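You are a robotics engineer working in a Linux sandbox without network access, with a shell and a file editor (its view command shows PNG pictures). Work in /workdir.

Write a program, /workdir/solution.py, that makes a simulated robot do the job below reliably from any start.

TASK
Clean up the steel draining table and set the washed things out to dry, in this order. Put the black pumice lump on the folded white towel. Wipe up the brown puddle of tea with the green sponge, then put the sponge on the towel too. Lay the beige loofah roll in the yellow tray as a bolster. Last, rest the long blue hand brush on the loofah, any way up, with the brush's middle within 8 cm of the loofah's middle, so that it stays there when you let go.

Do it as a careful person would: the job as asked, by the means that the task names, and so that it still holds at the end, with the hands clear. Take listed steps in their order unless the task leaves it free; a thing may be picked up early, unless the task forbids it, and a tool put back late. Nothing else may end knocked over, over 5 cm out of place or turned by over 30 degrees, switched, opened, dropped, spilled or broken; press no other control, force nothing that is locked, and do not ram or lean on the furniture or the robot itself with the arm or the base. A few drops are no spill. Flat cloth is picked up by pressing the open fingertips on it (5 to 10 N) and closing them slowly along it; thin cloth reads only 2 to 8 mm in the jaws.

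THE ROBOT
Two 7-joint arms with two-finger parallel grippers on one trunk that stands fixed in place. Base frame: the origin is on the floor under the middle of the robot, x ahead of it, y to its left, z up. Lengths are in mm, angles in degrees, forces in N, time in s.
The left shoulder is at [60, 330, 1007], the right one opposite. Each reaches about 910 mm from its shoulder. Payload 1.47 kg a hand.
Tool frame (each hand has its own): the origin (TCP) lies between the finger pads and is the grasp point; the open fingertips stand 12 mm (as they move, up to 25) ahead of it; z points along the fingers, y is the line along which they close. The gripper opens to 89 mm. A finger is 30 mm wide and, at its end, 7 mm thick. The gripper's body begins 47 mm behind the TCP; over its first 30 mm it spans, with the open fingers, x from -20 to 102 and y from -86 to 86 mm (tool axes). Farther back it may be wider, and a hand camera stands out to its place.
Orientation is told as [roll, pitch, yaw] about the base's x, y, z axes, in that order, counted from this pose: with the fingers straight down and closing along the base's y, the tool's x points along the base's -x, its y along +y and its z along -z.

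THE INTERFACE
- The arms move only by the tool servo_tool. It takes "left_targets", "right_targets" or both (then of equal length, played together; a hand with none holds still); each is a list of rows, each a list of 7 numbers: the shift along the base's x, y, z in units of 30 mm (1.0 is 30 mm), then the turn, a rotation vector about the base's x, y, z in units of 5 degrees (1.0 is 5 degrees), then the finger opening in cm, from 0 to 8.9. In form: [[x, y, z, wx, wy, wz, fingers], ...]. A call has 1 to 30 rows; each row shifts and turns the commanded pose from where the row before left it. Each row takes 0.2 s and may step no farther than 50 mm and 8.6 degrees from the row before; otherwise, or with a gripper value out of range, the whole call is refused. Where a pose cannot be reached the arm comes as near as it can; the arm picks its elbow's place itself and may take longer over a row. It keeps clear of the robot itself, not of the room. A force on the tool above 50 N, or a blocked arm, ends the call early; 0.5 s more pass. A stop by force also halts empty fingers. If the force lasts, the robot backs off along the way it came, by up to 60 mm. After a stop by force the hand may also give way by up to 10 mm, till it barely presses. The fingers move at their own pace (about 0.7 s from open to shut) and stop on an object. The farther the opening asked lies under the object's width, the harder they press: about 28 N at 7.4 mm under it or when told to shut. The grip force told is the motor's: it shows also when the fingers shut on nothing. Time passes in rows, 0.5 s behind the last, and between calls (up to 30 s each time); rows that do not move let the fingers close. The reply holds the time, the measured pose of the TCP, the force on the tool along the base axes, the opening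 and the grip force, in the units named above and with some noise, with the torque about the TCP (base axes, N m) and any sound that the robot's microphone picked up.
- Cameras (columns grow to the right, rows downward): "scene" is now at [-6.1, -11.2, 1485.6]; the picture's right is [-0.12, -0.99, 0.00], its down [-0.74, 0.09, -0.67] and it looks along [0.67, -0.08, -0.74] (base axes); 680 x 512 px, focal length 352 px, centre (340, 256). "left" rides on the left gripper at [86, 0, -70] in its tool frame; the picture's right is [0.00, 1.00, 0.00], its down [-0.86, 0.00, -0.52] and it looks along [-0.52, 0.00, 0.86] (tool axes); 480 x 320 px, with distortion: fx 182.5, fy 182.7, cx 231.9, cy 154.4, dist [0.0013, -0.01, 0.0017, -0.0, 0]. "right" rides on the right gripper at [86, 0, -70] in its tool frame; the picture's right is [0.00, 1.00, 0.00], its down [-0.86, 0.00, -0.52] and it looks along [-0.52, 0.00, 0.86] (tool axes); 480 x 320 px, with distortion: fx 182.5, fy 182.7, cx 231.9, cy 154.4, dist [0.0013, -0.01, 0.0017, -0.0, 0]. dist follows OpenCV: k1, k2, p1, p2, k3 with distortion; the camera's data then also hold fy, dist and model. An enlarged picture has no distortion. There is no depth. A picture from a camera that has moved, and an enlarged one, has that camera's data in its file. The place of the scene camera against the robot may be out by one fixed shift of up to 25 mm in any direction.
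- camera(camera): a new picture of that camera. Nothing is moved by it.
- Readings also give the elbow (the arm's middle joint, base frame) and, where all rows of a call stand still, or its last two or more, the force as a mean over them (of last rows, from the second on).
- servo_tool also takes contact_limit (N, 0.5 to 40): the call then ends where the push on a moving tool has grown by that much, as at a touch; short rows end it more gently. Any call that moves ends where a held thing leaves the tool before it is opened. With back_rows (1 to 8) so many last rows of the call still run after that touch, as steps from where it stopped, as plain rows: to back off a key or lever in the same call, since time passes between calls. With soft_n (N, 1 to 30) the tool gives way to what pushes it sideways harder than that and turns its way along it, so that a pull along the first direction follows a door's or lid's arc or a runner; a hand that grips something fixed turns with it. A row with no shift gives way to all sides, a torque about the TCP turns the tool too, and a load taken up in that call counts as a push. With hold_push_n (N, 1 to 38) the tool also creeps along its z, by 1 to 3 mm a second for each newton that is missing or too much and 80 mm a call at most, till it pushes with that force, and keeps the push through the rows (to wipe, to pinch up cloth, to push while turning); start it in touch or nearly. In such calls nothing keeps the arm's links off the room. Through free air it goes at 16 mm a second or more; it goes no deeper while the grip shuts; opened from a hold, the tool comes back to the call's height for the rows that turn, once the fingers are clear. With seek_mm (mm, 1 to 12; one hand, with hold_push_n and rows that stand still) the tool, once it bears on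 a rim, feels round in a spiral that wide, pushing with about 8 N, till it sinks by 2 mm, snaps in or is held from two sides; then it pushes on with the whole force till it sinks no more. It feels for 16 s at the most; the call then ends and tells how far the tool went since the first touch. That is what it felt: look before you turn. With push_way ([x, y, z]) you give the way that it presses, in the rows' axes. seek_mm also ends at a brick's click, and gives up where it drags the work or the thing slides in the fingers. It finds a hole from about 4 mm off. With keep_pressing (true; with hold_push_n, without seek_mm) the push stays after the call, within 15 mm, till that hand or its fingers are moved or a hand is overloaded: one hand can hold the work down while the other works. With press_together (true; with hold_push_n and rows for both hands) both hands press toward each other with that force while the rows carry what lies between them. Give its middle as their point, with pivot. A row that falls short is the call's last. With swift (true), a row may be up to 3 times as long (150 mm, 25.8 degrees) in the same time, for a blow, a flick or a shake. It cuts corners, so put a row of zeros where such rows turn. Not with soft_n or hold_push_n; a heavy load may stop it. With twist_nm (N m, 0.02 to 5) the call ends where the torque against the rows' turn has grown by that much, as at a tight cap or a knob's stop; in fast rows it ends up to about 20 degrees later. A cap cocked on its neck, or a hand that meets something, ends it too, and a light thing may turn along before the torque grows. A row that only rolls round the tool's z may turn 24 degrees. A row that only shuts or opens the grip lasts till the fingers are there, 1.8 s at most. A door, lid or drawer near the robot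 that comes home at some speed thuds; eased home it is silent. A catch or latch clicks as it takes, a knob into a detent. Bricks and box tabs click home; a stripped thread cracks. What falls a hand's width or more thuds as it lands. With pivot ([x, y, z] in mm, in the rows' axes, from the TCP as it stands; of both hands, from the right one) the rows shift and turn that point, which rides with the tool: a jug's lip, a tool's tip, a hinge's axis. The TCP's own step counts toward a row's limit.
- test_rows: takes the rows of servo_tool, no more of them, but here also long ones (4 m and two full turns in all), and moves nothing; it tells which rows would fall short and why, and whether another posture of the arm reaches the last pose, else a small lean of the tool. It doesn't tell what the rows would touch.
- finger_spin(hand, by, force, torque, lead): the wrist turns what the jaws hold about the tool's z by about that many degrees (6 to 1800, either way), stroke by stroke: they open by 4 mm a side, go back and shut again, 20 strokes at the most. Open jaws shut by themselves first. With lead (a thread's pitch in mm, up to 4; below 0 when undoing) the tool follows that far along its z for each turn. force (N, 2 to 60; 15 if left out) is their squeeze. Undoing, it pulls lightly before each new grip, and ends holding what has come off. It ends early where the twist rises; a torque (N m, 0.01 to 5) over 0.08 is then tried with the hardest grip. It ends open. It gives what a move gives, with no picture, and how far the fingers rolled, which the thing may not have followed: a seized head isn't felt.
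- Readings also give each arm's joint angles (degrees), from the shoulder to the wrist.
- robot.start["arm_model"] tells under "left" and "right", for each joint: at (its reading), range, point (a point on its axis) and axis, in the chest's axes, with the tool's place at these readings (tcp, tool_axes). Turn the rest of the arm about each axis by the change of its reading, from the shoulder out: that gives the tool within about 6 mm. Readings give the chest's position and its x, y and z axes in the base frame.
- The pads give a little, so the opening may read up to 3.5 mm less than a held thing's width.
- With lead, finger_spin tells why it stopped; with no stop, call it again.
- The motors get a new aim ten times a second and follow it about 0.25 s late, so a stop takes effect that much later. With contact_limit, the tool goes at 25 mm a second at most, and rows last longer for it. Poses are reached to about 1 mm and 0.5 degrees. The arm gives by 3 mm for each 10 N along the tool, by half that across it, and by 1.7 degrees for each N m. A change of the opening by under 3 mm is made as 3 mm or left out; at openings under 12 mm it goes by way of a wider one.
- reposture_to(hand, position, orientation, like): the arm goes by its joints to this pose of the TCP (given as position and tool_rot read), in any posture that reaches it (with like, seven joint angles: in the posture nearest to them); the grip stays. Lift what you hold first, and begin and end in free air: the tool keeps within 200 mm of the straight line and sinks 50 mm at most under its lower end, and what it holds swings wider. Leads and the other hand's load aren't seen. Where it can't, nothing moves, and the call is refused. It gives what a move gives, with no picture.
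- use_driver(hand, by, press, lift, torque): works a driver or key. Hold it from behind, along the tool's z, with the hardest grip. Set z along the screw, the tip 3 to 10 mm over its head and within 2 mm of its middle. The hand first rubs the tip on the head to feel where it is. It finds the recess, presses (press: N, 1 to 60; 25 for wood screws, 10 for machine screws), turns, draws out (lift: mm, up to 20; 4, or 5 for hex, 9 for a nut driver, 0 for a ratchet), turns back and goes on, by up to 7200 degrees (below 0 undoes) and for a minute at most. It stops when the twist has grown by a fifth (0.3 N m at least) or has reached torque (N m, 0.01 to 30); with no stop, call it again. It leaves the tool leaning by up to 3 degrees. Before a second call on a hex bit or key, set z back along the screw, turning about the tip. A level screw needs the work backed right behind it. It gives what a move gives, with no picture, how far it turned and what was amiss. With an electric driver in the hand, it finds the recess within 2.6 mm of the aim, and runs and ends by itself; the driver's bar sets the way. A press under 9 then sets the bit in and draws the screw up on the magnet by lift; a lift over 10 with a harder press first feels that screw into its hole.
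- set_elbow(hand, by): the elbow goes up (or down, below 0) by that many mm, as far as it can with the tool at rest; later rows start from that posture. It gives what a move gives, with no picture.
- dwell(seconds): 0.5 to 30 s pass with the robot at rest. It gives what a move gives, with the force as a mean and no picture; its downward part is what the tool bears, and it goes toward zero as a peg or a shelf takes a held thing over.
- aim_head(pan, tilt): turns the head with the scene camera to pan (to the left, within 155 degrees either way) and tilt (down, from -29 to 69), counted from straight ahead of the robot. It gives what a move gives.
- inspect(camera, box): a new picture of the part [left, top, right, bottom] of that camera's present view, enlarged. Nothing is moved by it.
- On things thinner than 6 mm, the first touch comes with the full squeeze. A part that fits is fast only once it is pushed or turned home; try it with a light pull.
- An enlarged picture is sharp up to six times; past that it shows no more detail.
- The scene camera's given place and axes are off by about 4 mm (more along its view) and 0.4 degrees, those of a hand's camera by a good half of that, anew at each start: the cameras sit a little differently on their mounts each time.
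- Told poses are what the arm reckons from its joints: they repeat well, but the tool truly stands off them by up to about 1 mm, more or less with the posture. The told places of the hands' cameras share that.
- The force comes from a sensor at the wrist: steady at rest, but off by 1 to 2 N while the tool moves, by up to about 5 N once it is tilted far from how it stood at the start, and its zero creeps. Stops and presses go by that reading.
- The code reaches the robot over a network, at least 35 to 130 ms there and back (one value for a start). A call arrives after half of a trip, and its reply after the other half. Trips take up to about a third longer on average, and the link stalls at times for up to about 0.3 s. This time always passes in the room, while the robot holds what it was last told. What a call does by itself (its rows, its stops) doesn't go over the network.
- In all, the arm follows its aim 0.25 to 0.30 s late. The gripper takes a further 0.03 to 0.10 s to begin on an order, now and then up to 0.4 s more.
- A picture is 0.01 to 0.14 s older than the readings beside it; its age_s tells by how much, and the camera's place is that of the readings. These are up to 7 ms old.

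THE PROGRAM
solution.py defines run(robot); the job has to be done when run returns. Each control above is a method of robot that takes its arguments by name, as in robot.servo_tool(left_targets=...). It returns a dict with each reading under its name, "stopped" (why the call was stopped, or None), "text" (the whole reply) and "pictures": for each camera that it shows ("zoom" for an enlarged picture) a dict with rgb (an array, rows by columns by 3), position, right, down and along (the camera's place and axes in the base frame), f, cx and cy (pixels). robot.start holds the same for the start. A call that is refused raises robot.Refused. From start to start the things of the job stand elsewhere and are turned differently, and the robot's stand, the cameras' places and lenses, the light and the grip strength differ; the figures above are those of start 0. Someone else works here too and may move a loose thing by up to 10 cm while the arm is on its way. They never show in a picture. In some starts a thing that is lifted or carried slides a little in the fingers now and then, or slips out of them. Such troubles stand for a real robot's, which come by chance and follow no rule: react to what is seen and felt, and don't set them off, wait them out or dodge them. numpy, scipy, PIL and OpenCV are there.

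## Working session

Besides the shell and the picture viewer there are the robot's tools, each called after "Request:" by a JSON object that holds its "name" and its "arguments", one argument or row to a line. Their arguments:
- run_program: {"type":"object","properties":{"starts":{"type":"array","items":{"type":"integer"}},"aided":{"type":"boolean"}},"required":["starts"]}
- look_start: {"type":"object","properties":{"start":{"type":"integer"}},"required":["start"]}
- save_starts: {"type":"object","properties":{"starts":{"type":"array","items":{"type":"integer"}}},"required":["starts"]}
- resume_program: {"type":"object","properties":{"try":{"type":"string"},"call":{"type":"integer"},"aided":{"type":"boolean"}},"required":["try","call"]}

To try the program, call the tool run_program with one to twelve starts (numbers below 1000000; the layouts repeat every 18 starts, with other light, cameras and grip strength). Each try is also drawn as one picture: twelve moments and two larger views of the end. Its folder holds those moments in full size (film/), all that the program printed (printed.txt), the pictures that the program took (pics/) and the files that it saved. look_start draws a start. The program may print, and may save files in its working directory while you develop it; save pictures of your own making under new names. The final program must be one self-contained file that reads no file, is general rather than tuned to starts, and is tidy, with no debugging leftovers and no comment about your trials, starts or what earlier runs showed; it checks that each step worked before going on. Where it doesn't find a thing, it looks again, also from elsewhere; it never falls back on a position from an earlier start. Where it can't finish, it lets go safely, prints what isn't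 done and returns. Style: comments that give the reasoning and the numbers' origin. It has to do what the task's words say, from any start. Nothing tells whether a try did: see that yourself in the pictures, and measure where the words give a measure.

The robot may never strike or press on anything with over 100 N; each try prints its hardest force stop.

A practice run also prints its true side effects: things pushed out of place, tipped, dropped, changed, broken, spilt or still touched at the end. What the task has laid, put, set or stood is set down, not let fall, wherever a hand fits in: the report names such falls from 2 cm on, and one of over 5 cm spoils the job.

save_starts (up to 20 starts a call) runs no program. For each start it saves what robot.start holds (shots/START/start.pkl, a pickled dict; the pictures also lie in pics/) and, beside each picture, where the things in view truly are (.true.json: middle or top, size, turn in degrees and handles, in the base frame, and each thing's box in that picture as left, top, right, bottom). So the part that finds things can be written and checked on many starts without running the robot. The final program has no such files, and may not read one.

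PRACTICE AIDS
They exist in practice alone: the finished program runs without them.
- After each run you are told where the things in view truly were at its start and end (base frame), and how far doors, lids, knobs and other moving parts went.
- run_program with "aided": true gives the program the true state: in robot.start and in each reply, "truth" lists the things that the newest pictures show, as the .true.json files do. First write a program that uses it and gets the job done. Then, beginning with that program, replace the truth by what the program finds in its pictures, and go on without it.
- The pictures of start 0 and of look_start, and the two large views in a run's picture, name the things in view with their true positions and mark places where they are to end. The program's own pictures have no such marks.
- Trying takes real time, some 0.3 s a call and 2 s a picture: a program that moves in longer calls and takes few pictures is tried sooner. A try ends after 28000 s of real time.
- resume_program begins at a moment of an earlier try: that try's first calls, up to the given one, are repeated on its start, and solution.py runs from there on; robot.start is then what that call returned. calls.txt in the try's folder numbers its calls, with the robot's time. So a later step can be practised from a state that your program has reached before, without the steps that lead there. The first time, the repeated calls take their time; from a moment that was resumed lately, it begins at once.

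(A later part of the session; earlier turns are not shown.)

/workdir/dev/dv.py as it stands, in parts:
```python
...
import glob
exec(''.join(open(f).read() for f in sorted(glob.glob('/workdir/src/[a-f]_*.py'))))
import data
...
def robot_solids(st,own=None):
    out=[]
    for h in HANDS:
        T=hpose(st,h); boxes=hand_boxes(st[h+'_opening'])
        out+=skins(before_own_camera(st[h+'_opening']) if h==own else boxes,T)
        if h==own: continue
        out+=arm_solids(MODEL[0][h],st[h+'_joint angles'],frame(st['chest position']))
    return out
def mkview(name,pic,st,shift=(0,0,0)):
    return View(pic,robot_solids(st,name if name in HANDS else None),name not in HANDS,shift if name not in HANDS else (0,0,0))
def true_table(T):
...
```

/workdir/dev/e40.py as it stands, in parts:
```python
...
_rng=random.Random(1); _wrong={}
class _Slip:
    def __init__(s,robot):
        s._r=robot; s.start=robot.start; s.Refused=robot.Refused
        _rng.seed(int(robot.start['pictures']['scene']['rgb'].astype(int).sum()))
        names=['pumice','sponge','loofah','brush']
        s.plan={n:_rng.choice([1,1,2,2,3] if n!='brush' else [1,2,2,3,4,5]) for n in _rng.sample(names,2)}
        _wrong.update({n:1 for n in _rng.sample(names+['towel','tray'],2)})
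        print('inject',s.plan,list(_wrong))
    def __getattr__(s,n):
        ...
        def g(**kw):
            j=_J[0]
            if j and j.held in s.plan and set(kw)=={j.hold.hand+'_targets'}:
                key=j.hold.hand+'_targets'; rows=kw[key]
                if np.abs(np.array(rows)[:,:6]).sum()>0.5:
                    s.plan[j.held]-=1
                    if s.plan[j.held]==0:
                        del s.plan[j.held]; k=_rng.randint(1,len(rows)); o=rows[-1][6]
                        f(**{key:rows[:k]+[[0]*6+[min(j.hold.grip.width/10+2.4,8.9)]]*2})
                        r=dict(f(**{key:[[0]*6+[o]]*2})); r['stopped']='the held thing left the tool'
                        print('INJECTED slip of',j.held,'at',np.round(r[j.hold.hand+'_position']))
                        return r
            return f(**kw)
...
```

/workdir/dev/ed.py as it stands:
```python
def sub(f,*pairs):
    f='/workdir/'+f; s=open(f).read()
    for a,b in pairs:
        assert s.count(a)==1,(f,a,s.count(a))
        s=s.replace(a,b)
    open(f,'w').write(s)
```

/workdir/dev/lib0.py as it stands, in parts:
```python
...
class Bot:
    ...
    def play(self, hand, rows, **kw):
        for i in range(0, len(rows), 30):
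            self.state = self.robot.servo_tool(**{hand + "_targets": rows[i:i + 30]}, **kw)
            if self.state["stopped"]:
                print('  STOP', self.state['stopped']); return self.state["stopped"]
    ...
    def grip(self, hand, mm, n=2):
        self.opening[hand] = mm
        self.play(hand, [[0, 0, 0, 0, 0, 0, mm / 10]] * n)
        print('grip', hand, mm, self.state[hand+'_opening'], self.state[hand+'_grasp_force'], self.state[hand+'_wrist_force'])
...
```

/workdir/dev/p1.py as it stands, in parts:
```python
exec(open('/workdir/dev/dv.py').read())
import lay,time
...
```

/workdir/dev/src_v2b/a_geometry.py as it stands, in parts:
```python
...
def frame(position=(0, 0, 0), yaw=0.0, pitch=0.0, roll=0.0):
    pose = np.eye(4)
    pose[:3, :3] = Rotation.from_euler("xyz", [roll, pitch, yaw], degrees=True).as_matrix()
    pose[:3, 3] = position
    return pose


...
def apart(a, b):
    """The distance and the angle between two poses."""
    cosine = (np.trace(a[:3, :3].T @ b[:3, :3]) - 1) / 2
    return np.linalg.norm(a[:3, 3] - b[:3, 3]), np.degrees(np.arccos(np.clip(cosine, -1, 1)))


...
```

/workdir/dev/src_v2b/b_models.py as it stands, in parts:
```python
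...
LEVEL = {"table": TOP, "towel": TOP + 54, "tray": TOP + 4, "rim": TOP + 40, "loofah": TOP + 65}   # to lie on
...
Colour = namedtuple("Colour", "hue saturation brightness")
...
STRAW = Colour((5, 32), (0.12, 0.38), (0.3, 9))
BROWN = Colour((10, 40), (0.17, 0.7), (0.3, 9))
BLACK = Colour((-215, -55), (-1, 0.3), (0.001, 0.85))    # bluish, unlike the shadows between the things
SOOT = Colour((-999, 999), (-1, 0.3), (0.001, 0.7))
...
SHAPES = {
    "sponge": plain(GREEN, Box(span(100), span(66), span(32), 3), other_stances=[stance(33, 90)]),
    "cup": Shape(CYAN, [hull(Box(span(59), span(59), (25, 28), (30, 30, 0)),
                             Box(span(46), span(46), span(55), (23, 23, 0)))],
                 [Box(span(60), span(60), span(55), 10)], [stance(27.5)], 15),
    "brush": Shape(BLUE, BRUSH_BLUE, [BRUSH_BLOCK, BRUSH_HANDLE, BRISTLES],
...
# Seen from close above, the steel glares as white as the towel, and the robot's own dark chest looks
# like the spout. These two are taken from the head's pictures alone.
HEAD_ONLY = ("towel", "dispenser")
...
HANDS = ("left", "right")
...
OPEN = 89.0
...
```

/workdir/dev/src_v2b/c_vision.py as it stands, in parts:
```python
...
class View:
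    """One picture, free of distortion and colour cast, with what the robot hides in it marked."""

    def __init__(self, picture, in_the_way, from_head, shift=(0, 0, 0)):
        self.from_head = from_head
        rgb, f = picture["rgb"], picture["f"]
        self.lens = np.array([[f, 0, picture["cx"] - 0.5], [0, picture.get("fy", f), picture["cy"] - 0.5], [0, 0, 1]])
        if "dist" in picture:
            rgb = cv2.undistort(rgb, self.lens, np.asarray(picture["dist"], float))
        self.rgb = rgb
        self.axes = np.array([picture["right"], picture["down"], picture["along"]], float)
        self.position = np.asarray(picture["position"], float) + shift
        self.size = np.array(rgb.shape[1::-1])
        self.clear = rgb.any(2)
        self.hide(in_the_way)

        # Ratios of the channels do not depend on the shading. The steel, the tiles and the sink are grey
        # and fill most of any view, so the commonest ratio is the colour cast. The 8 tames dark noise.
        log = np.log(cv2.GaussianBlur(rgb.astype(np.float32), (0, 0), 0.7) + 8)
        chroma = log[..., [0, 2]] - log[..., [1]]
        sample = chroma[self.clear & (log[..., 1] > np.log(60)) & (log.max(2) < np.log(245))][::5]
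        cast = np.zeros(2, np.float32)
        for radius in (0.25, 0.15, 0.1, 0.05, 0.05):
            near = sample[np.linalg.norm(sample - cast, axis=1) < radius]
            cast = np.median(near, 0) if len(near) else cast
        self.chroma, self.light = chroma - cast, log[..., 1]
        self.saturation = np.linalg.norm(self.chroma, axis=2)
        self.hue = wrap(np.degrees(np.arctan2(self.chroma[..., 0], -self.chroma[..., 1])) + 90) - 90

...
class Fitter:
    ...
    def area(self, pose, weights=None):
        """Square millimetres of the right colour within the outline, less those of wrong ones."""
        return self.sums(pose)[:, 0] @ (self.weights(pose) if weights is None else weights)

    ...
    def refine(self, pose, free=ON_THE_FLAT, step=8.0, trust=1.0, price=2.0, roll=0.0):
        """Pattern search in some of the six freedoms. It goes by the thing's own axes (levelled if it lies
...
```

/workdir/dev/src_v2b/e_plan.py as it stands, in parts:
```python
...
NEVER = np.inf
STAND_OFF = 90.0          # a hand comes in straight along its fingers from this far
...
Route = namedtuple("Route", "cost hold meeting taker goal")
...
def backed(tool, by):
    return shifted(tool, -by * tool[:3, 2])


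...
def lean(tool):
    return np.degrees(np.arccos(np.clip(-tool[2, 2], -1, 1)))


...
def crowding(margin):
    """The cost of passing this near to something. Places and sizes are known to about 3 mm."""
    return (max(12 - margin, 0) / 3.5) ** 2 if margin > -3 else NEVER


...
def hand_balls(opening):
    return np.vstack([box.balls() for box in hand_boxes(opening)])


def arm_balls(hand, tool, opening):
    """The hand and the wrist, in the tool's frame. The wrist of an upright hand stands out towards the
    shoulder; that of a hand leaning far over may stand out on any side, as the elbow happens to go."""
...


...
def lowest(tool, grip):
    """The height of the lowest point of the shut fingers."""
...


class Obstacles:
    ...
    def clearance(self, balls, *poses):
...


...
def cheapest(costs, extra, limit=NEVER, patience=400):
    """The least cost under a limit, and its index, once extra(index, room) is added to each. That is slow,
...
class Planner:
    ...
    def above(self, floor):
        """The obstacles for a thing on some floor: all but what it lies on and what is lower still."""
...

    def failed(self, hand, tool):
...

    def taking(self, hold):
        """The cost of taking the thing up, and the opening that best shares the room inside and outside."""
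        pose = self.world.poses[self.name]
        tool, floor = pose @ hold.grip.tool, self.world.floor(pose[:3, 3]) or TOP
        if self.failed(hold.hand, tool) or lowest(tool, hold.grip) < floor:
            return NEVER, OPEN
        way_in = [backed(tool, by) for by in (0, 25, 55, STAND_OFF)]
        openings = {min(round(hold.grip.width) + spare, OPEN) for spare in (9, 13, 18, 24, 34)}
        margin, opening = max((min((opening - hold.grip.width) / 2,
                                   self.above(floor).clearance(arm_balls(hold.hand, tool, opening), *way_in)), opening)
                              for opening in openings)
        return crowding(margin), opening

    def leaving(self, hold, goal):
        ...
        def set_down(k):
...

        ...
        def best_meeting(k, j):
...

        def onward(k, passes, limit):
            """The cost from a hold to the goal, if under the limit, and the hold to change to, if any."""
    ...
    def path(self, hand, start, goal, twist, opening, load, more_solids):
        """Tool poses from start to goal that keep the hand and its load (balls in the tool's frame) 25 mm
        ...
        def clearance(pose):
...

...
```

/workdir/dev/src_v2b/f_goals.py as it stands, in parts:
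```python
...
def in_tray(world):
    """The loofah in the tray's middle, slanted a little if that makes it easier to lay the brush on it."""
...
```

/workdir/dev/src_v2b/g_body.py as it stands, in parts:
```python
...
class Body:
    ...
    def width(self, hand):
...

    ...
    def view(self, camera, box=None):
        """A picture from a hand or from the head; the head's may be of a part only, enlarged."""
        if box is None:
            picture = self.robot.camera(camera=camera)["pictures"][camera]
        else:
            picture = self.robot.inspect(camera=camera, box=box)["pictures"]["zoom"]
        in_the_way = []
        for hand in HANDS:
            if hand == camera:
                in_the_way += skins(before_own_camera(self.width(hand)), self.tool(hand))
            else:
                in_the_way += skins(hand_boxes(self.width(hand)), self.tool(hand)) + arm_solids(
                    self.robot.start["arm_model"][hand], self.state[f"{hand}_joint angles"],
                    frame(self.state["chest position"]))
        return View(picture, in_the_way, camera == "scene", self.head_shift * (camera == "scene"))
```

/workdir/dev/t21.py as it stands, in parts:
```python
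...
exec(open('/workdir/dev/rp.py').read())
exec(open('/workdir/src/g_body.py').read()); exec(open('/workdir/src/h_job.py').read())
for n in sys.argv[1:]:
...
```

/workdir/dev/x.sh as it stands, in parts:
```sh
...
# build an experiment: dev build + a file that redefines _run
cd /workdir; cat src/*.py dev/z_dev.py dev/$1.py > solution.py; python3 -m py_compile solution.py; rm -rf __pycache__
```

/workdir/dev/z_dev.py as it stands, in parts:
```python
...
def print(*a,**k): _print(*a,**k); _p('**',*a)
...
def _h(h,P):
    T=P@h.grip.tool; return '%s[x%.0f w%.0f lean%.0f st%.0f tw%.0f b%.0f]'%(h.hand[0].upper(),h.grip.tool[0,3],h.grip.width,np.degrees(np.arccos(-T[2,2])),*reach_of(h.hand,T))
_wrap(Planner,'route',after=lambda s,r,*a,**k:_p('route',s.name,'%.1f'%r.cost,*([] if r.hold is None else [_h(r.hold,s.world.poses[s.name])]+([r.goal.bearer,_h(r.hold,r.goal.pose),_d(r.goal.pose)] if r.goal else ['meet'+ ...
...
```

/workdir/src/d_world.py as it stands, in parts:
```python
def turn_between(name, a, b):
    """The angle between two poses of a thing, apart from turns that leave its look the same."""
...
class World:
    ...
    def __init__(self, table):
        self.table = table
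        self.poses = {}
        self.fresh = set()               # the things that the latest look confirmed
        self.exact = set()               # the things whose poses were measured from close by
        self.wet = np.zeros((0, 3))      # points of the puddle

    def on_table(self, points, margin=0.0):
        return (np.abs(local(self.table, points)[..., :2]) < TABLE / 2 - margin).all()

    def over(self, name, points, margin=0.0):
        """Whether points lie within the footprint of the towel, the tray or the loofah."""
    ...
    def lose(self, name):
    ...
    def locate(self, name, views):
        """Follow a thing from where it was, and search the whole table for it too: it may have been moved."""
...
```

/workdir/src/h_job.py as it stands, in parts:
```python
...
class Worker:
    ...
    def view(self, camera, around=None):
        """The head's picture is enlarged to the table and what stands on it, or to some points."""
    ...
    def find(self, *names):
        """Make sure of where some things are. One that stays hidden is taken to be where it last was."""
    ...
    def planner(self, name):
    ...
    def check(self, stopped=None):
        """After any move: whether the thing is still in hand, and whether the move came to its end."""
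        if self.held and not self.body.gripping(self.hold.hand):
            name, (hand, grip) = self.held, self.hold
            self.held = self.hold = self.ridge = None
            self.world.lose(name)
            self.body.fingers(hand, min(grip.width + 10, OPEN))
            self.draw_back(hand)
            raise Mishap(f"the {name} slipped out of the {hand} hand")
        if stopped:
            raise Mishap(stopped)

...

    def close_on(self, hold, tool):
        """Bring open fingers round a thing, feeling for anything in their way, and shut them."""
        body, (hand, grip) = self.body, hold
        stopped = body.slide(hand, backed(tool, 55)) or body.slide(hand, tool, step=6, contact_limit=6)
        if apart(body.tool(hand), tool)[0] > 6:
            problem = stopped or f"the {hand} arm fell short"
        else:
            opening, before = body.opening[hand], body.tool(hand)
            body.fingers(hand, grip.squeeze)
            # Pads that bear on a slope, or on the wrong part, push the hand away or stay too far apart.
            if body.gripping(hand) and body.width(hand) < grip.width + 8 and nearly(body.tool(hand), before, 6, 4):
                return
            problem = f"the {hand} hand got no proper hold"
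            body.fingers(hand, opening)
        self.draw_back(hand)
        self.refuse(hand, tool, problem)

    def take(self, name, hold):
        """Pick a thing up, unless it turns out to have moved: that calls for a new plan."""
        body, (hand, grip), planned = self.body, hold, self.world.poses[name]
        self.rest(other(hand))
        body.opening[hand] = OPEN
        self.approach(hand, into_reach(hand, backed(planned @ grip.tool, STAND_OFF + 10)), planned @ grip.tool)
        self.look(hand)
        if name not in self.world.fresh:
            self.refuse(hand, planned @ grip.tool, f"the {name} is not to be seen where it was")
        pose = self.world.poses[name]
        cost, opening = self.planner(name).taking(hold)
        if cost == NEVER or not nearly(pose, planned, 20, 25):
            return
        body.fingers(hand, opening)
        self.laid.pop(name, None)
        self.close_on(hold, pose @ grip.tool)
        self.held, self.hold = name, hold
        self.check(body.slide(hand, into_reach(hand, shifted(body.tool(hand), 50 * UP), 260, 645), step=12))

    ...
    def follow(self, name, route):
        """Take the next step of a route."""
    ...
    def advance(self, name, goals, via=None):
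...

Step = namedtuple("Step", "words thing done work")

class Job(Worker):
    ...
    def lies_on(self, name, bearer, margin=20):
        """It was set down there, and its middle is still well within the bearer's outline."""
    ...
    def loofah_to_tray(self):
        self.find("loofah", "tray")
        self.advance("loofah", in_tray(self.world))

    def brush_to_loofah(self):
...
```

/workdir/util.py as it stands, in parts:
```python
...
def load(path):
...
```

Request:
{"name": "run_program", "arguments": {
  "starts": [14,101],
  "aided": true
}}

```text
start 14: the program ran to its end; ended at 59 s after 33 calls; force stops 0; side effects: green sponge was laid on the spill, not wiped over it; picture: runs/049_start14/film.png
truly, at the start (base frame, mm): pumice lump middle [470.0, 243.0, 874.0], turned -74.0 degrees; folded hand towel middle [714.0, -242.0, 887.0], turned 1.0 degrees; sponge middle [500.0, -70.0, 876.0]; loofah middle [711.0, 230.0, 891.0], turned 180.0 degrees; pocket finds tray inside top [701.0, 80.0, 864.0], turned -90.0 degrees; hand brush middle [777.0, -93.0, 899.0], turned -9.0 degrees; dosing cup middle [557.0, 300.0, 888.0], turned 180.0 degrees; pocket finds tray middle [701.0, 80.0, 880.0], turned -90.0 degrees
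truly, at the end (base frame, mm): pumice lump middle [470.0, 243.0, 874.0], turned -74.0 degrees; folded hand towel middle [714.0, -242.0, 887.0], turned 1.0 degrees; sponge middle [462.0, -65.0, 876.0]; loofah middle [711.0, 230.0, 891.0], turned 180.0 degrees; pocket finds tray inside top [702.0, 82.0, 864.0], turned -90.0 degrees; hand brush middle [651.0, -56.0, 878.0], turned 0.0 degrees; pocket finds tray middle [702.0, 82.0, 880.0], turned -90.0 degrees; laundry soap middle [887.0, 40.0, 878.0], turned -90.0 degrees; dosing cup middle [557.0, 300.0, 888.0], turned 180.0 degrees; sensor soap dispenser power button middle [843.0, 280.0, 955.0], slid to -0.0 (shut 0.0, open 3.0); sensor soap dispenser pump rod middle [877.0, 280.0, 1026.0], slid to -0.0 (shut 0.0, open 13.0); sensor soap dispenser middle [852.0, 280.0, 938.0], turned -90.0 degrees
truly, parts that move: sensor soap dispenser pump rod slides from 0 (shut) to 13 (open) mm: -0 at the start, -0 to -0 on the way, -0 at the end; sensor soap dispenser power button slides from 0 (shut) to 3 (open) mm: -0 at the start, -0 to -0 on the way, -0 at the end
cost 1.7401516738923088
-42 22.0 27.6 [776.0, -94.0, 948.0] 1 [782. -95. 949.] [0.0, 0.11, -0.02] [-0.1, 0.2, -3.2]
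-42 22.0 27.5 [717.0, -94.0, 988.0] 1 [722. -95. 989.] [-0.01, 0.13, -0.02] [-0.1, 0.3, -2.8]
-42 11.6 0.1 [651.0, -56.0, 878.0] 90 [773. -95. 956.] [-0.03, -0.06, -0.02] [-0.1, 0.2, -0.2]
Traceback (most recent call last):
  File "solution.py", line 1897, in run
    try: _run(rec)
         ~~~~^^^^^
  File "solution.py", line 1922, in _run
    job.touch_down(P@best[1].tool); job.let_go()
    ~~~~~~~~~~~~~~^^^^^^^^^^^^^^^^
  File "solution.py", line 1851, in g
    r=f(self,*a,**k)
  File "solution.py", line 1585, in touch_down
    self.check()
    ~~~~~~~~~~^^
  File "solution.py", line 1478, in check
    raise Mishap(f"the {name} slipped out of the {hand} hand")
<run_path>.Mishap: the brush slipped out of the right hand

cpu 13 s, sim 59 s, 33 calls

start 101: the program ran to its end; ended at 50 s after 31 calls; force stops 0; side effects: none; picture: runs/049_start101/film.png
truly, at the start (base frame, mm): pumice lump middle [479.0, 115.0, 874.0], turned 56.0 degrees; folded hand towel middle [645.0, -307.0, 887.0], turned 166.0 degrees; sponge middle [500.0, -120.0, 876.0]; loofah middle [646.0, 272.0, 891.0], turned 85.0 degrees; pocket finds tray inside top [667.0, 55.0, 864.0], turned -167.0 degrees; hand brush middle [820.0, -120.0, 899.0], turned 180.0 degrees; dosing cup middle [555.0, 250.0, 888.0], turned 180.0 degrees; pocket finds tray middle [667.0, 55.0, 880.0], turned -167.0 degrees
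truly, at the end (base frame, mm): pumice lump middle [479.0, 115.0, 874.0], turned 56.0 degrees; folded hand towel middle [645.0, -307.0, 887.0], turned 166.0 degrees; sponge middle [500.0, -120.0, 876.0]; loofah middle [646.0, 272.0, 891.0], turned 85.0 degrees; pocket finds tray inside top [667.0, 55.0, 864.0], turned -167.0 degrees; hand brush middle [820.0, -120.0, 899.0], turned 180.0 degrees; pocket finds tray middle [667.0, 55.0, 880.0], turned -167.0 degrees; laundry soap middle [885.0, -10.0, 878.0], turned -90.0 degrees; dosing cup middle [555.0, 250.0, 888.0], turned 180.0 degrees; sensor soap dispenser power button middle [840.0, 230.0, 955.0], slid to -0.0 (shut 0.0, open 3.0); sensor soap dispenser pump rod middle [875.0, 230.0, 1026.0], slid to -0.0 (shut 0.0, open 13.0); sensor soap dispenser middle [849.0, 230.0, 938.0], turned -90.0 degrees
truly, parts that move: sensor soap dispenser pump rod slides from 0 (shut) to 13 (open) mm: -0 at the start, -0 to -0 on the way, -0 at the end; sensor soap dispenser power button slides from 0 (shut) to 3 (open) mm: -0 at the start, -0 to -0 on the way, -0 at the end
cost inf
-42 88.8 0.1 [820.0, -120.0, 899.0] 0 [ 827. -121.  899.] [0.01, -0.01, 0.0] [-0.1, 0.0, -0.1]
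-42 88.8 0.0 [820.0, -120.0, 899.0] 0 [ 827. -121.  899.] [0.03, -0.01, -0.01] [-0.1, -0.1, 0.0]
-42 88.8 0.1 [820.0, -120.0, 899.0] 0 [ 827. -121.  899.] [0.01, 0.0, 0.0] [0.0, 0.0, -0.3]
Traceback (most recent call last):
  File "solution.py", line 1897, in run
    try: _run(rec)
         ~~~~^^^^^
  File "solution.py", line 1922, in _run
    job.touch_down(P@best[1].tool); job.let_go()
    ~~~~~~~~~~~~~~^^^^^^^^^^^^^^^^
  File "solution.py", line 1851, in g
    r=f(self,*a,**k)
  File "solution.py", line 1582, in touch_down
    body, hand = self.body, self.hold.hand
                            ^^^^^^^^^^^^^^
AttributeError: 'NoneType' object has no attribute 'hand'

cpu 20 s, sim 47 s, 31 calls
```

```bash
cd /workdir && python3 - <<'E'
import pickle
R=pickle.load(open('runs/049_start14/rec.pkl','rb'))
for i,(n,kw,r) in enumerate(R['log'],1):
    if i>=19 and n=='servo_tool': print(i,r['time_s'],len(list(kw.values())[0]),r['stopped'],r['right_position'],r['right_opening'],r['right_grasp_force'],r['right_wrist_force'],r['right_moment'])
for i in (26,27,28):
    if R['log'][i-1][0]=='servo_tool': print(i,R['log'][i-1][2]['text'][:900])
E
cat runs/049_start14/calls.txt | tail -14; ls runs/049_start14/pics runs/049_start14/film; for d in runs/04[0-6]_*; do grep -H "fingers [a-z]* 26 -> 2[5-8]" $d/trace.txt | cut -c1-110; done
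```

```text
22 43.5 6 None [672.9, -87.9, 1030.2] 22.0 27.5 [-0.1, 0.3, -2.8] [-0.01, 0.13, -0.02]
26 46.5 6 stopped in row 5 (right hand): the held thing left the tool; the commanded pose is now the measured one [724.1, -87.6, 997.3] 11.6 0.1 [-0.1, 0.2, -0.2] [-0.03, -0.06, -0.02]
30 51.0 12 None [737.3, -86.8, 954.2] 11.6 0.1 [0.0, 0.3, -0.3] [-0.03, -0.04, -0.02]
31 55.2 18 None [736.6, -86.8, 924.8] 11.6 0.1 [-0.1, 0.3, -0.3] [-0.04, -0.05, -0.02]
32 56.4 2 None [736.7, -86.7, 924.8] 31.6 0.0 [-0.1, 0.3, -0.3] [-0.04, -0.04, -0.02]
33 59.0 10 None [690.2, -78.9, 1002.3] 31.6 0.1 [0.0, 0.3, -0.5] [-0.04, -0.05, -0.03]
26 time_s: 46.5
left_position: [340.0, 449.5, 1097.2]
left_tool_rot: [-0.2, -0.1, -159.9]
left_wrist_force: [-0.2, 0.1, 0.0]
left_moment: [-0.02, -0.03, 0.0]
left_opening: 88.7
left_grasp_force: 0.1
left_joint angles: [-2.9, -34.5, -13.8, 125.4, -7.9, 88.5, 6.1]
left_elbow: [-64.9, 335.9, 1277.0]
right_position: [724.1, -87.6, 997.3]
right_tool_rot: [-0.5, 32.0, 171.2]
right_wrist_force: [-0.1, 0.2, -0.2]
right_moment: [-0.03, -0.06, -0.02]
right_opening: 11.6
right_grasp_force: 0.1
right_joint angles: [12.7, 28.3, 14.2, 85.0, -33.8, 43.9, 52.1]
right_elbow: [236.0, -277.0, 1241.0]
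right joints allow a turn about the tool's z of: [130.0, -240.0]
chest position: [0.1, 0.2, 1007.1]
chest axes: [[1.0, 0.0, 0.0], [0.0, 1.0, 0.0], [0.0, 0.0, 1.0]]
head pan, tilt: [5.6, 40.0]
heard: thud
stopped in row 5 (right hand): the held thing left the tool; the commanded pose is now the measured one
20 40.4 s camera
21 41.7 s camera
22 43.5 s servo_tool
23 43.6 s inspect
24 43.8 s camera
25 45.0 s camera
26 46.5 s servo_tool
27 46.6 s inspect
28 46.7 s camera
29 48.0 s camera
30 51.0 s servo_tool
31 55.2 s servo_tool
32 56.4 s servo_tool
33 59.0 s servo_tool
runs/049_start14/film:
00_0s.png
01_7s.png
02_8s.png
03_14s.png
04_22s.png
05_28s.png
06_40s.png
07_42s.png
08_45s.png
09_48s.png
10_55s.png
11_59s.png

runs/049_start14/pics:
000_left.json
000_left.png
000_right.json
000_right.png
000_scene.json
000_scene.png
004_scene.json
004_scene.png
005_zoom.json
005_zoom.png
008_left.json
008_left.png
009_right.json
009_right.png
012_zoom.json
012_zoom.png
016_zoom.json
016_zoom.png
017_right.json
017_right.png
025_zoom.json
025_zoom.png
026_right.json
026_right.png
027_scene.json
027_scene.png
029_zoom.json
029_zoom.png
030_right.json
030_right.png
031_scene.json
031_scene.png
033_zoom.json
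033_zoom.png
034_right.json
034_right.png
035_scene.json
035_scene.png
runs/042_start55/trace.txt:[132 280.5]   fingers left 26 -> 25.2, 0.5 N (731,172,949)
runs/042_start55/trace.txt:[156 325.7]   fingers left 26 -> 25.9, 0.1 N (724,154,950)
runs/042_start55/trace.txt:[171 354.1]   fingers left 26 -> 26.2, 1.2 N (723,128,949)
runs/042_start55/trace.txt:[187 390.0]   fingers left 26 -> 25.9, 0.0 N (718,136,947)
runs/042_start55/trace.txt:[202 422.1]   fingers left 26 -> 25.9, 0.1 N (714,160,948)
runs/042_start55/trace.txt:[217 452.9]   fingers left 26 -> 25.9, 0.7 N (713,163,949)
runs/042_start55/trace.txt:[230 481.3]   fingers left 26 -> 25.9, 0.1 N (710,193,946)
runs/042_start55/trace.txt:[264 556.2]   fingers left 26 -> 25.5, 0.0 N (708,232,951)
runs/042_start55/trace.txt:[363 782.1]   fingers left 26 -> 28.0, 16.2 N (711,194,944)
runs/046_start102/trace.txt:[162 338.7]   fingers right 26 -> 26.5, 0.0 N (676,17,927)
```

View /workdir/runs/049_start14/film.png

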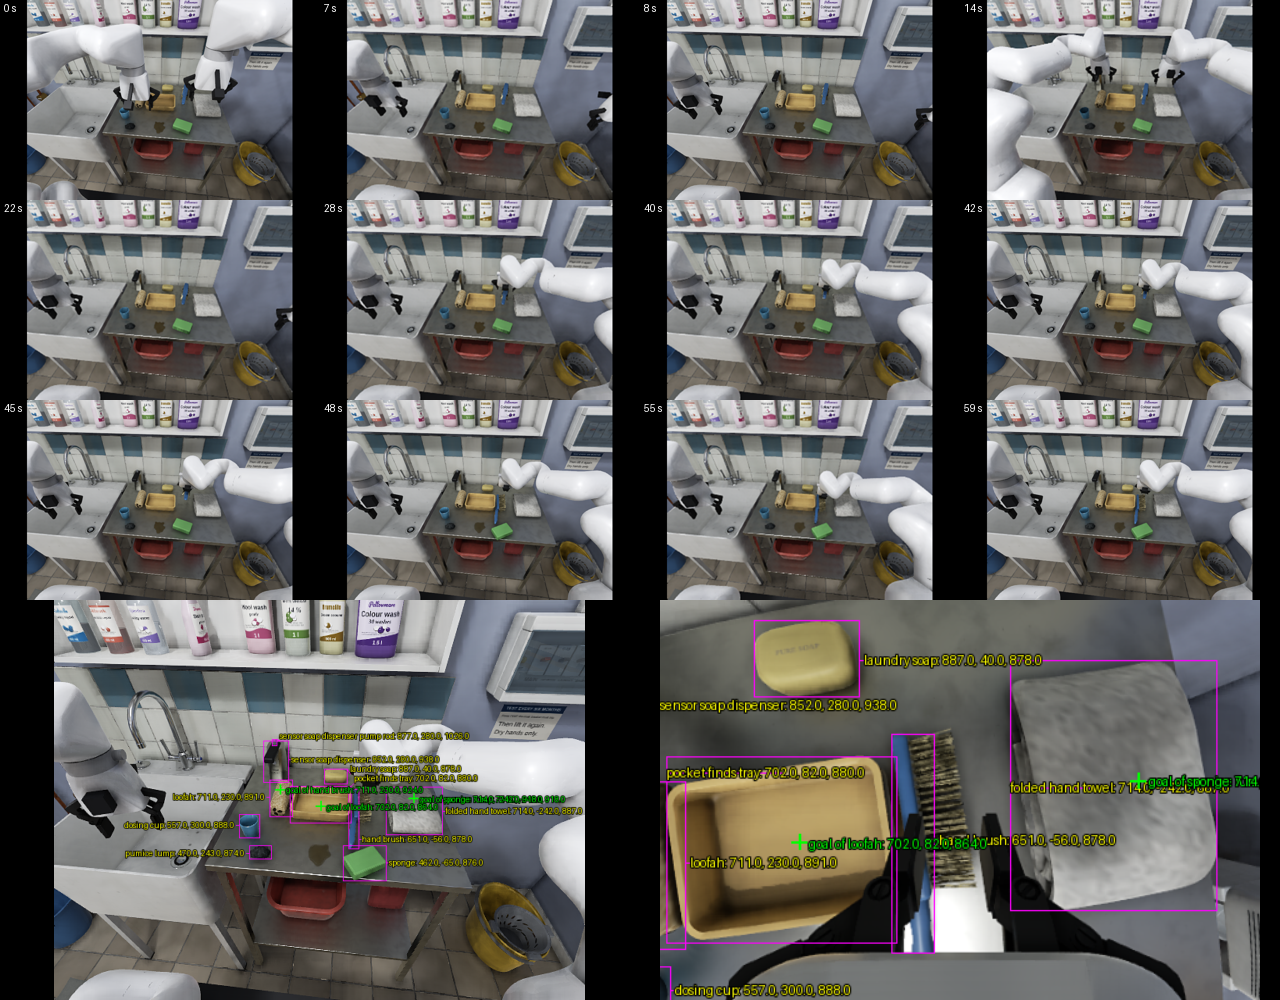

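```bash
cd /workdir && python3 - <<'E'
import sys; sys.path.insert(0,'/workdir/dev')
from ed import sub
sub('src/e_plan.py',
('''        way_in = [backed(tool, by) for by in (0, 25, 55, STAND_OFF)]
        openings = {min(round(hold.grip.width) + spare, OPEN) for spare in (9, 13, 18, 24, 34)}
        margin, opening = max((min((opening - hold.grip.width) / 2,
                                   self.above(floor).clearance(arm_balls(hold.hand, tool, opening), *way_in)), opening)
                              for opening in openings)
        return crowding(margin), opening
''','''        way_in, width = [backed(tool, by) for by in (0, 25, 55, STAND_OFF)], round(hold.grip.width)
        best = -NEVER, OPEN
        for opening in sorted({min(width + spare, OPEN) for spare in (9, 13, 18, 24, 34)}):
            outside = self.above(floor).clearance(arm_balls(hold.hand, tool, opening), *way_in)
            best = max(best, (min((opening - width) / 2, outside), opening))
            if outside < 0:      # any wider, and the jaws would shut on that neighbour as well
                break
        return crowding(best[0]), best[1]
'''))
sub('src/d_world.py',
('''        self.fresh = set()
        for name in SHAPES:
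            usable = [view for view in views if view.from_head or name not in HEAD_ONLY]
            if name != held and usable:
                self.locate(name, usable)
''','''        """Look for everything that is not in hand. The first view is the head's."""
        self.fresh = set()
        for name in SHAPES:
            if name != held:
                self.locate(name, views[:1] if name in HEAD_ONLY else views)
            if name == "towel" and name not in self.poses:      # a shoulder may hide it; a rough place will do
                self.locate(name, views)
'''))
sub('src/c_vision.py',
('''    def __init__(self, picture, in_the_way, from_head, shift=(0, 0, 0)):
        self.from_head = from_head
''','''    def __init__(self, picture, in_the_way, shift):
'''))
sub('src/g_body.py',
('View(picture, in_the_way, camera == "scene", self.head_shift','View(picture, in_the_way, self.head_shift'))
sub('src/h_job.py',
('''            self.world.lose(name)
            self.body.fingers''','''            self.world.lose(name)
            self.world.exact.clear()      # it may have knocked the others
            self.body.fingers'''),
('''    def close_on(self, hold, tool):
        """Bring open fingers round a thing, feeling for anything in their way, and shut them."""
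''','''    def close_on(self, hold, tool, play=8.0):
        """Bring open fingers round a thing, feeling for anything in their way, and shut them. They may stay
        wider than the thing by the play."""
'''),
('body.width(hand) < grip.width + 8 and','body.width(hand) < grip.width + play and'),
('''        self.close_on(hold, pose @ grip.tool)
        self.held''','''        # The loofah and the brush read true to 0.6 mm; the tray's wall, if caught with them, adds 2.5.
        self.close_on(hold, pose @ grip.tool, 1.5 if name in ("loofah", "brush") else 8)
        self.held'''),
('''        self.find("loofah", "tray")
        self.advance("loofah", in_tray(self.world))
''','''        """A loofah that has slipped into the tray is laid afresh, unless no finger fits in beside it."""
        self.find("loofah", "tray")
        route, middle = self.planner("loofah").route(in_tray(self.world), self.hold), self.world.poses["loofah"][:3, 3]
        if route.cost > 12 and not self.held and self.world.over("tray", middle, 20) and middle[2] < LEVEL["rim"]:
            self.laid["loofah"] = "tray"
        else:
            self.follow("loofah", route)
'''))
sub('dev/dv.py',("name not in HANDS,shift if name","shift if name"))
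sub('dev/e40.py',("k=_rng.randint(1,len(rows));","k=_rng.randint(1,min(len(rows),28));"))
sub('dev/z_dev.py',("np.degrees(np.arccos(-T[2,2]))","lean(T)"))
E
cat dev/p1.py | head -40
```

```text
exec(open('/workdir/dev/dv.py').read())
import lay,time
def mkworld(T):
    W=true_table(T); w=World(W)
    T=dict(T)
    if 'soap' not in T: T['soap']=(carried(W,[(190,20,18)])[0],bearing(W[:3,0])-90)
    if 'dispenser' not in T: T['dispenser']=(carried(W,[(160,260,78)])[0],bearing(W[:3,0])-90)
    for n,(c,y) in T.items():
        w.poses[n]=frame((c[0],c[1],860),y+(90 if n=='dispenser' else 0))@SHAPES[n].stances[0]
    g=np.array([(x,y,0) for x in range(-42,43,2) for y in range(-33,34,2) if (x/42)**2+(y/33)**2<1])
    w.wet=carried(W,g+(-197,48,0))
    return w
def gdesc(h,P):
    T=P@h.grip.tool; s,t,b=reach_of(h.hand,T)
    return '%s[x%.0f w%.0f lean%.0f st%.0f tw%.0f b%.0f]'%(h.hand[0].upper(),h.grip.tool[0,3],h.grip.width,np.degrees(np.arccos(-T[2,2])),s,t,b)
def ppath(w,name,h,a,b):
    load=placed(inverse(h.grip.tool),thing_balls(name))
    p=Planner(w,name).path(h.hand,a,b,reach_of(h.hand,a)[1],h.grip.width,load,[])
    return 'NOPATH' if p is None else 'p%d/%d'%(len(p),max(q[2,3] for q in p))
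def go(w,name,goals,via=None):
    hold=None
    for leg in range(9):
        t=time.time(); P=Planner(w,name); G=goals(); r=P.route(G,hold,via=via); t=' %.1fs'%(time.time()-t)
        if r.cost==NEVER: print('   ',name,'NO ROUTE',t); return
        if not hold:
            print('   ',name,'%.1f'%r.cost,gdesc(r.hold,w.poses[name]),'take%.1f/%d'%P.taking(r.hold),t,end=' | '); hold=r.hold
            at=shifted(w.poses[name]@hold.grip.tool,50*UP)
            if via is not None:
                L=P.strokes(hold,w.wet); print('lanes',[len(l) for l in L],end=' | '); w.wet=w.wet[:0]; via=None
        elif r.meeting is not None:
            print(ppath(w,name,hold,at,r.meeting@hold.grip.tool),'MEET %.1f %s yaw%.0f %s %s'%(r.cost,r.meeting[:3,3].round(),bearing(r.meeting[:3,0]),gdesc(hold,r.meeting),gdesc(r.taker,r.meeting)),t,end=' | ')
            hold=r.taker._replace(grip=r.taker.grip._replace(cost=r.taker.grip.cost)); w.poses[name]=r.meeting; at=r.meeting@hold.grip.tool
        else:
            print(ppath(w,name,hold,at,shifted(r.goal.pose@hold.grip.tool,HOVER*UP)),r.goal.bearer,gdesc(hold,r.goal.pose),'leave%.1f'%P.leaving(hold,r.goal),r.goal.pose[:3,3].round(),t)
            w.poses[name]=r.goal.pose; hold=None
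            if r.goal.bearer!='table': return
if __name__=='__main__':
  print({n:len(grips(n)) for n in ('pumice','sponge','loofah','brush')},len(hand_balls(89)))
  for k,T in lay.layouts().items():
    if sys.argv[1:] and str(k) not in sys.argv[1:]: continue
```

```bash
cd /workdir && python3 - <<'E'
import sys; sys.path.insert(0,'/workdir/dev')
from ed import sub
sub('src/e_plan.py',
('''        if self.failed(hold.hand, tool) or lowest(tool, hold.grip) < floor:
            return NEVER, OPEN
        way_in, width = [backed(tool, by) for by in (0, 25, 55, STAND_OFF)], round(hold.grip.width)
''','''        obstacles, width = self.above(floor), round(hold.grip.width)
        if self.failed(hold.hand, tool) or lowest(tool, hold.grip) < floor \\
                or obstacles.clearance(hand_balls(width), tool) < 0:
            return NEVER, OPEN
        way_in = [backed(tool, by) for by in (0, 25, 55, STAND_OFF)]
'''),
("outside = self.above(floor).clearance(","outside = obstacles.clearance("))
E
python3 dev/p1.py > /tmp/new.txt 2>&1 &
mkdir -p /tmp/old && cp -r dev/src_v2b /tmp/old/src && sed 's#/workdir/src#/tmp/old/src#' dev/dv.py > /tmp/old/dv.py && sed 's#/workdir/dev/dv.py#/tmp/old/dv.py#' dev/p1.py > /tmp/old/p1.py && python3 /tmp/old/p1.py > /tmp/old.txt 2>&1; wait; sed -i 's/ [0-9.]*s\b//g' /tmp/old.txt /tmp/new.txt; wc -l /tmp/old.txt /tmp/new.txt; diff /tmp/old.txt /tmp/new.txt | cut -c1-260; grep -o "take[0-9.]*" /tmp/new.txt | sort | uniq -c | sort -k2 | tail -12; grep -o "loofah [0-9.]* " /tmp/new.txt | sort -k2 -n | tail -3
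```

```text
   94 /tmp/old.txt
   94 /tmp/new.txt
  188 total
14c14
<     pumice 4.3 R[x-8 w46 lean22 st566 tw42 b84] take2.6/59  | p22/1003 towel R[x-8 w46 lean22 st487 tw7 b85] leave0.0 [ 696. -289.  928.] 
---
>     pumice 4.3 R[x-8 w46 lean22 st566 tw42 b84] take2.5/59  | p22/1003 towel R[x-8 w46 lean22 st487 tw7 b85] leave0.0 [ 696. -289.  928.] 
     67 take0.0
      1 take0.4
      1 take0.6
      3 take0.7
      1 take1.0
      1 take1.3
      1 take2.5
loofah 3.6 
loofah 5.0 
loofah 6.3 
```

```bash
cd /workdir && awk 'length>120{print FILENAME":"FNR": "length": "$0}' src/*.py; python3 - <<'E'
import ast,re,glob,collections
src=''.join(open(f).read() for f in sorted(glob.glob('/workdir/src/*.py')))
t=ast.parse(src); names=set()
for n in ast.walk(t):
    if isinstance(n,(ast.FunctionDef,ast.ClassDef)): names.add(n.name)
    if isinstance(n,ast.Name) and isinstance(n.ctx,ast.Store): names.add(n.id)
    if isinstance(n,ast.Attribute) and isinstance(n.ctx,ast.Store): names.add(n.attr)
    if isinstance(n,ast.arg): names.add(n.arg)
    if isinstance(n,ast.alias): names.add(n.asname or n.name)
used=collections.Counter()
for n in ast.walk(t):
    if isinstance(n,ast.Name) and isinstance(n.ctx,ast.Load): used[n.id]+=1
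    if isinstance(n,ast.Attribute) and isinstance(n.ctx,ast.Load): used[n.attr]+=1
print('unused:',[n for n in names if not used[n]])
for f in ast.walk(t):
    if isinstance(f,ast.FunctionDef):
        st={n.id for n in ast.walk(f) if isinstance(n,ast.Name) and isinstance(n.ctx,ast.Store)}|{a.arg for a in f.args.args}
        ld={n.id for n in ast.walk(f) if isinstance(n,ast.Name) and isinstance(n.ctx,ast.Load)}
        if st-ld-{'_','self'}: print(f.name,st-ld-{'_','self'})
E
grep -n -i "trial\|start\b\|starts\|earlier\|runs\b" src/*.py | cut -c1-170; grep -n "\.rgb" src/*.py
```

```text
src/e_plan.py:23: 123: MEETINGS = np.array([frame(spot, yaw, 0, roll) for spot in product((-150, -80, -10), range(-200, 201, 80), (165, 205, 245))
src/e_plan.py:348: 121:             cost, k = cheapest(take + least[n], lambda k, room: onward(k, n, room + least[n][k])[0] - least[n][k], limit)
src/e_plan.py:352: 125:                     (None, None, goals[set_down(k)[1]]) if j is None else (meetings[best_meeting(k, j)[1]], holds[j], None)))
src/h_job.py:357: 121:             Step("put the pumice on the towel", "pumice", lambda: self.lies_on("pumice", "towel"), self.pumice_to_towel),
src/h_job.py:359: 121:             Step("put the sponge on the towel", "sponge", lambda: self.lies_on("sponge", "towel"), self.sponge_to_towel),
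src/h_job.py:404: 123:         if self.ridge is not None and apart(self.ridge, loofah)[0] < 14 and turn_between("loofah", self.ridge, loofah) < 8:
unused: ['_', 'kept', 'BROWN']
search {'kept'}
src/c_vision.py:239:                move, trial = axes[:3, index % 3] * sign * step, pose.copy()
src/c_vision.py:241:                    trial[:3, 3] += move
src/c_vision.py:243:                    trial[:3, :3] = cv2.Rodrigues(move / self.half_length)[0] @ pose[:3, :3]
src/c_vision.py:244:                score = self.area(trial, weights)
src/c_vision.py:246:                    pose, best = trial, score
src/c_vision.py:256:        starts = [[] for _ in self.shape.stances]
src/c_vision.py:265:            for (pixel, level), (lying, kept) in product(spots[:6], zip(self.shape.stances, starts)):
src/c_vision.py:266:                trials = []
src/c_vision.py:271:                    trials.append((self.area(pose), pose))
src/c_vision.py:272:                kept += sorted(trials, key=lambda trial: -trial[0])[:3]
src/c_vision.py:273:        found = [self.refine(pose, step=16) for trials in starts
src/c_vision.py:274:                 for _, pose in sorted(trials, key=lambda trial: -trial[0])[:6]]
src/e_plan.py:195:def ends(hand, start, goal, twist):
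src/e_plan.py:197:    a, b = coordinates(start), coordinates(goal)
src/e_plan.py:198:    twist += wrap(reach_of(hand, start)[1] - twist)
src/e_plan.py:437:    def path(self, hand, start, goal, twist, opening, load, more_solids):
src/e_plan.py:438:        """Tool poses from start to goal that keep the hand and its load (balls in the tool's frame) 25 mm
src/e_plan.py:446:        a, b = ends(hand, start, goal, twist)
src/e_plan.py:447:        room = clearance(start), clearance(goal)
src/e_plan.py:448:        stretches, _, bends = np.transpose([reach_of(hand, start), reach_of(hand, goal)])
src/e_plan.py:451:            wanted = min(near + 0.3 * np.linalg.norm((pose - end)[:2, 3]) for near, end in zip(room, (start, goal)))
src/g_body.py:15:        self.robot, self.state = robot, robot.start
src/g_body.py:104:                    self.robot.start["arm_model"][hand], self.state[f"{hand}_joint angles"],
src/h_job.py:101:            # At the TCP: x runs along the brush, y from pad to pad and z out of the hand.
src/h_job.py:111:            seen = max((fitter.refine(start, ("x", "z", "pitch"), price=12, roll=roll) for start in (pose, turned)),
src/c_vision.py:18:        self.rgb = rgb
```

```bash
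cd /workdir && python3 - <<'E'
import sys; sys.path.insert(0,'/workdir/dev')
from ed import sub
sub('src/b_models.py',('BROWN = Colour((10, 40), (0.17, 0.7), (0.3, 9))\n',''),
('''# like the spout. These two are taken from the head's pictures alone.''','''# like the spout. These two are taken from the head's pictures, as long as those show them.'''))
sub('src/c_vision.py',('        self.rgb = rgb\n',''),
('''        starts = [[] for _ in self.shape.stances]
''','''        seeds = [[] for _ in self.shape.stances]      # the likeliest poses for each stance
'''),
('''            for (pixel, level), (lying, kept) in product(spots[:6], zip(self.shape.stances, starts)):
                trials = []
''','''            for (pixel, level), (lying, kept) in product(spots[:6], zip(self.shape.stances, seeds)):
                turns = []
'''),
('''                    trials.append((self.area(pose), pose))
                kept += sorted(trials, key=lambda trial: -trial[0])[:3]
        found = [self.refine(pose, step=16) for trials in starts
                 for _, pose in sorted(trials, key=lambda trial: -trial[0])[:6]]
''','''                    turns.append((self.area(pose), pose))
                kept.extend(sorted(turns, key=lambda entry: -entry[0])[:3])
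        found = [self.refine(pose, step=16) for kept in seeds
                 for _, pose in sorted(kept, key=lambda entry: -entry[0])[:6]]
'''),
('''                move, trial = axes[:3, index % 3] * sign * step, pose.copy()
                if index < 3:
                    trial[:3, 3] += move
                else:       # a turn that moves the thing's ends by the step
                    trial[:3, :3] = cv2.Rodrigues(move / self.half_length)[0] @ pose[:3, :3]
                score = self.area(trial, weights)
                if score > best + price * step:
                    pose, best = trial, score
''','''                move, moved = axes[:3, index % 3] * sign * step, pose.copy()
                if index < 3:
                    moved[:3, 3] += move
                else:       # a turn that moves the thing's ends by the step
                    moved[:3, :3] = cv2.Rodrigues(move / self.half_length)[0] @ pose[:3, :3]
                score = self.area(moved, weights)
                if score > best + price * step:
                    pose, best = moved, score
'''))
sub('src/e_plan.py',
('''MEETINGS = np.array([frame(spot, yaw, 0, roll) for spot in product((-150, -80, -10), range(-200, 201, 80), (165, 205, 245))
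                     for yaw''','''MEETINGS = np.array([frame(spot, yaw, 0, roll)
                     for spot in product((-150, -80, -10), range(-200, 201, 80), (165, 205, 245))
                     for yaw'''),
('''            cost, k = cheapest(take + least[n], lambda k, room: onward(k, n, room + least[n][k])[0] - least[n][k], limit)
            if k is not None:
                j = onward(k, n, cost - take[k] + 0.01)[1]
                limit, best = cost - 1, Route(cost, holds[k], *(
                    (None, None, goals[set_down(k)[1]]) if j is None else (meetings[best_meeting(k, j)[1]], holds[j], None)))
        return best
''','''            cost, k = cheapest(take + least[n],
                               lambda k, room: onward(k, n, room + least[n][k])[0] - least[n][k], limit)
            if k is None:
                continue
            limit, j = cost - 1, onward(k, n, cost - take[k] + 0.01)[1]
            if j is None:
                best = Route(cost, holds[k], None, None, goals[set_down(k)[1]])
            else:
                best = Route(cost, holds[k], meetings[best_meeting(k, j)[1]], holds[j], None)
        return best
'''))
sub('src/h_job.py',
('''            Step("put the pumice on the towel", "pumice", lambda: self.lies_on("pumice", "towel"), self.pumice_to_towel),
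            Step("wipe up the tea", "sponge", self.dry, self.wipe),
            Step("put the sponge on the towel", "sponge", lambda: self.lies_on("sponge", "towel"), self.sponge_to_towel),
            Step("lay the loofah in the tray", "loofah", lambda: self.lies_on("loofah", "tray"), self.loofah_to_tray),
            Step("rest the brush on the loofah", "brush", self.brush_rests, self.brush_to_loofah)]
''','''            Step("put the pumice on the towel", "pumice", self.pumice_to_towel,
                 partial(self.lies_on, "pumice", "towel")),
            Step("wipe up the tea", "sponge", self.wipe, self.dry),
            Step("put the sponge on the towel", "sponge", self.sponge_to_towel,
                 partial(self.lies_on, "sponge", "towel")),
            Step("lay the loofah in the tray", "loofah", self.loofah_to_tray,
                 partial(self.lies_on, "loofah", "tray")),
            Step("rest the brush on the loofah", "brush", self.brush_to_loofah, self.brush_rests)]
'''),
('"words thing done work"','"words thing work done"'),
('''        if self.ridge is not None and apart(self.ridge, loofah)[0] < 14 and turn_between("loofah", self.ridge, loofah) < 8:
''','''        if self.ridge is not None and apart(self.ridge, loofah)[0] < 14 \\
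                and turn_between("loofah", self.ridge, loofah) < 8:
'''),
('''            seen = max((fitter.refine(start, ("x", "z", "pitch"), price=12, roll=roll) for start in (pose, turned)),''',
 '''            seen = max((fitter.refine(seed, ("x", "z", "pitch"), price=12, roll=roll) for seed in (pose, turned)),'''),
('''        route, middle = self.planner("loofah").route(in_tray(self.world), self.hold), self.world.poses["loofah"][:3, 3]
''','''        route = self.planner("loofah").route(in_tray(self.world), self.hold)
        middle = self.world.poses["loofah"][:3, 3]
'''))
sub('dev/dv.py',("    return View(pic,robot_solids(st,name if name in HANDS else None),shift if name not in HANDS else (0,0,0))",
"    v=View(pic,robot_solids(st,name if name in HANDS else None),shift if name not in HANDS else (0,0,0))\n    v.rgb=cv2.undistort(pic['rgb'],v.lens,np.asarray(pic['dist'],float)) if 'dist' in pic else pic['rgb']; return v"))
E
awk 'length>120{print FILENAME":"FNR": "length}' src/*.py; python3 dev/p1.py 2>&1 | sed 's/ [0-9.]*s\b//g' | diff - /tmp/new.txt && echo same; python3 dev/t14.py 046_start107 95 125 | cut -c1-170; dev/x.sh e40
```

```text
same
98 2 spo(11,-7,-1|1) cup(4,7,-0|0) bru(12,-2,0|0) tra! soa! dis?(17,10,0|0) tow loo! pum(15,-10,-1|14) 1.7s
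103 2 spo cup(4,7,-0|0) bru! tra! soa! dis(17,10,0|0) tow loo! pum(15,-10,-1|14) 2.4s
114 2 spo! cup(4,7,-0|0) bru(9,2,0|0) tra!(0,-17,0|-1) soa! dis(17,10,0|0) tow loo(8,6,-0|8) pum(15,-10,-1|14) 2.2s
125 2 spo! cup?(4,7,-0|0) bru(10,-1,0|-1) tra!(0,-17,0|-1) soa! dis?(17,10,0|0) tow loo! pum(15,-4,-1|37) 2.1s
```

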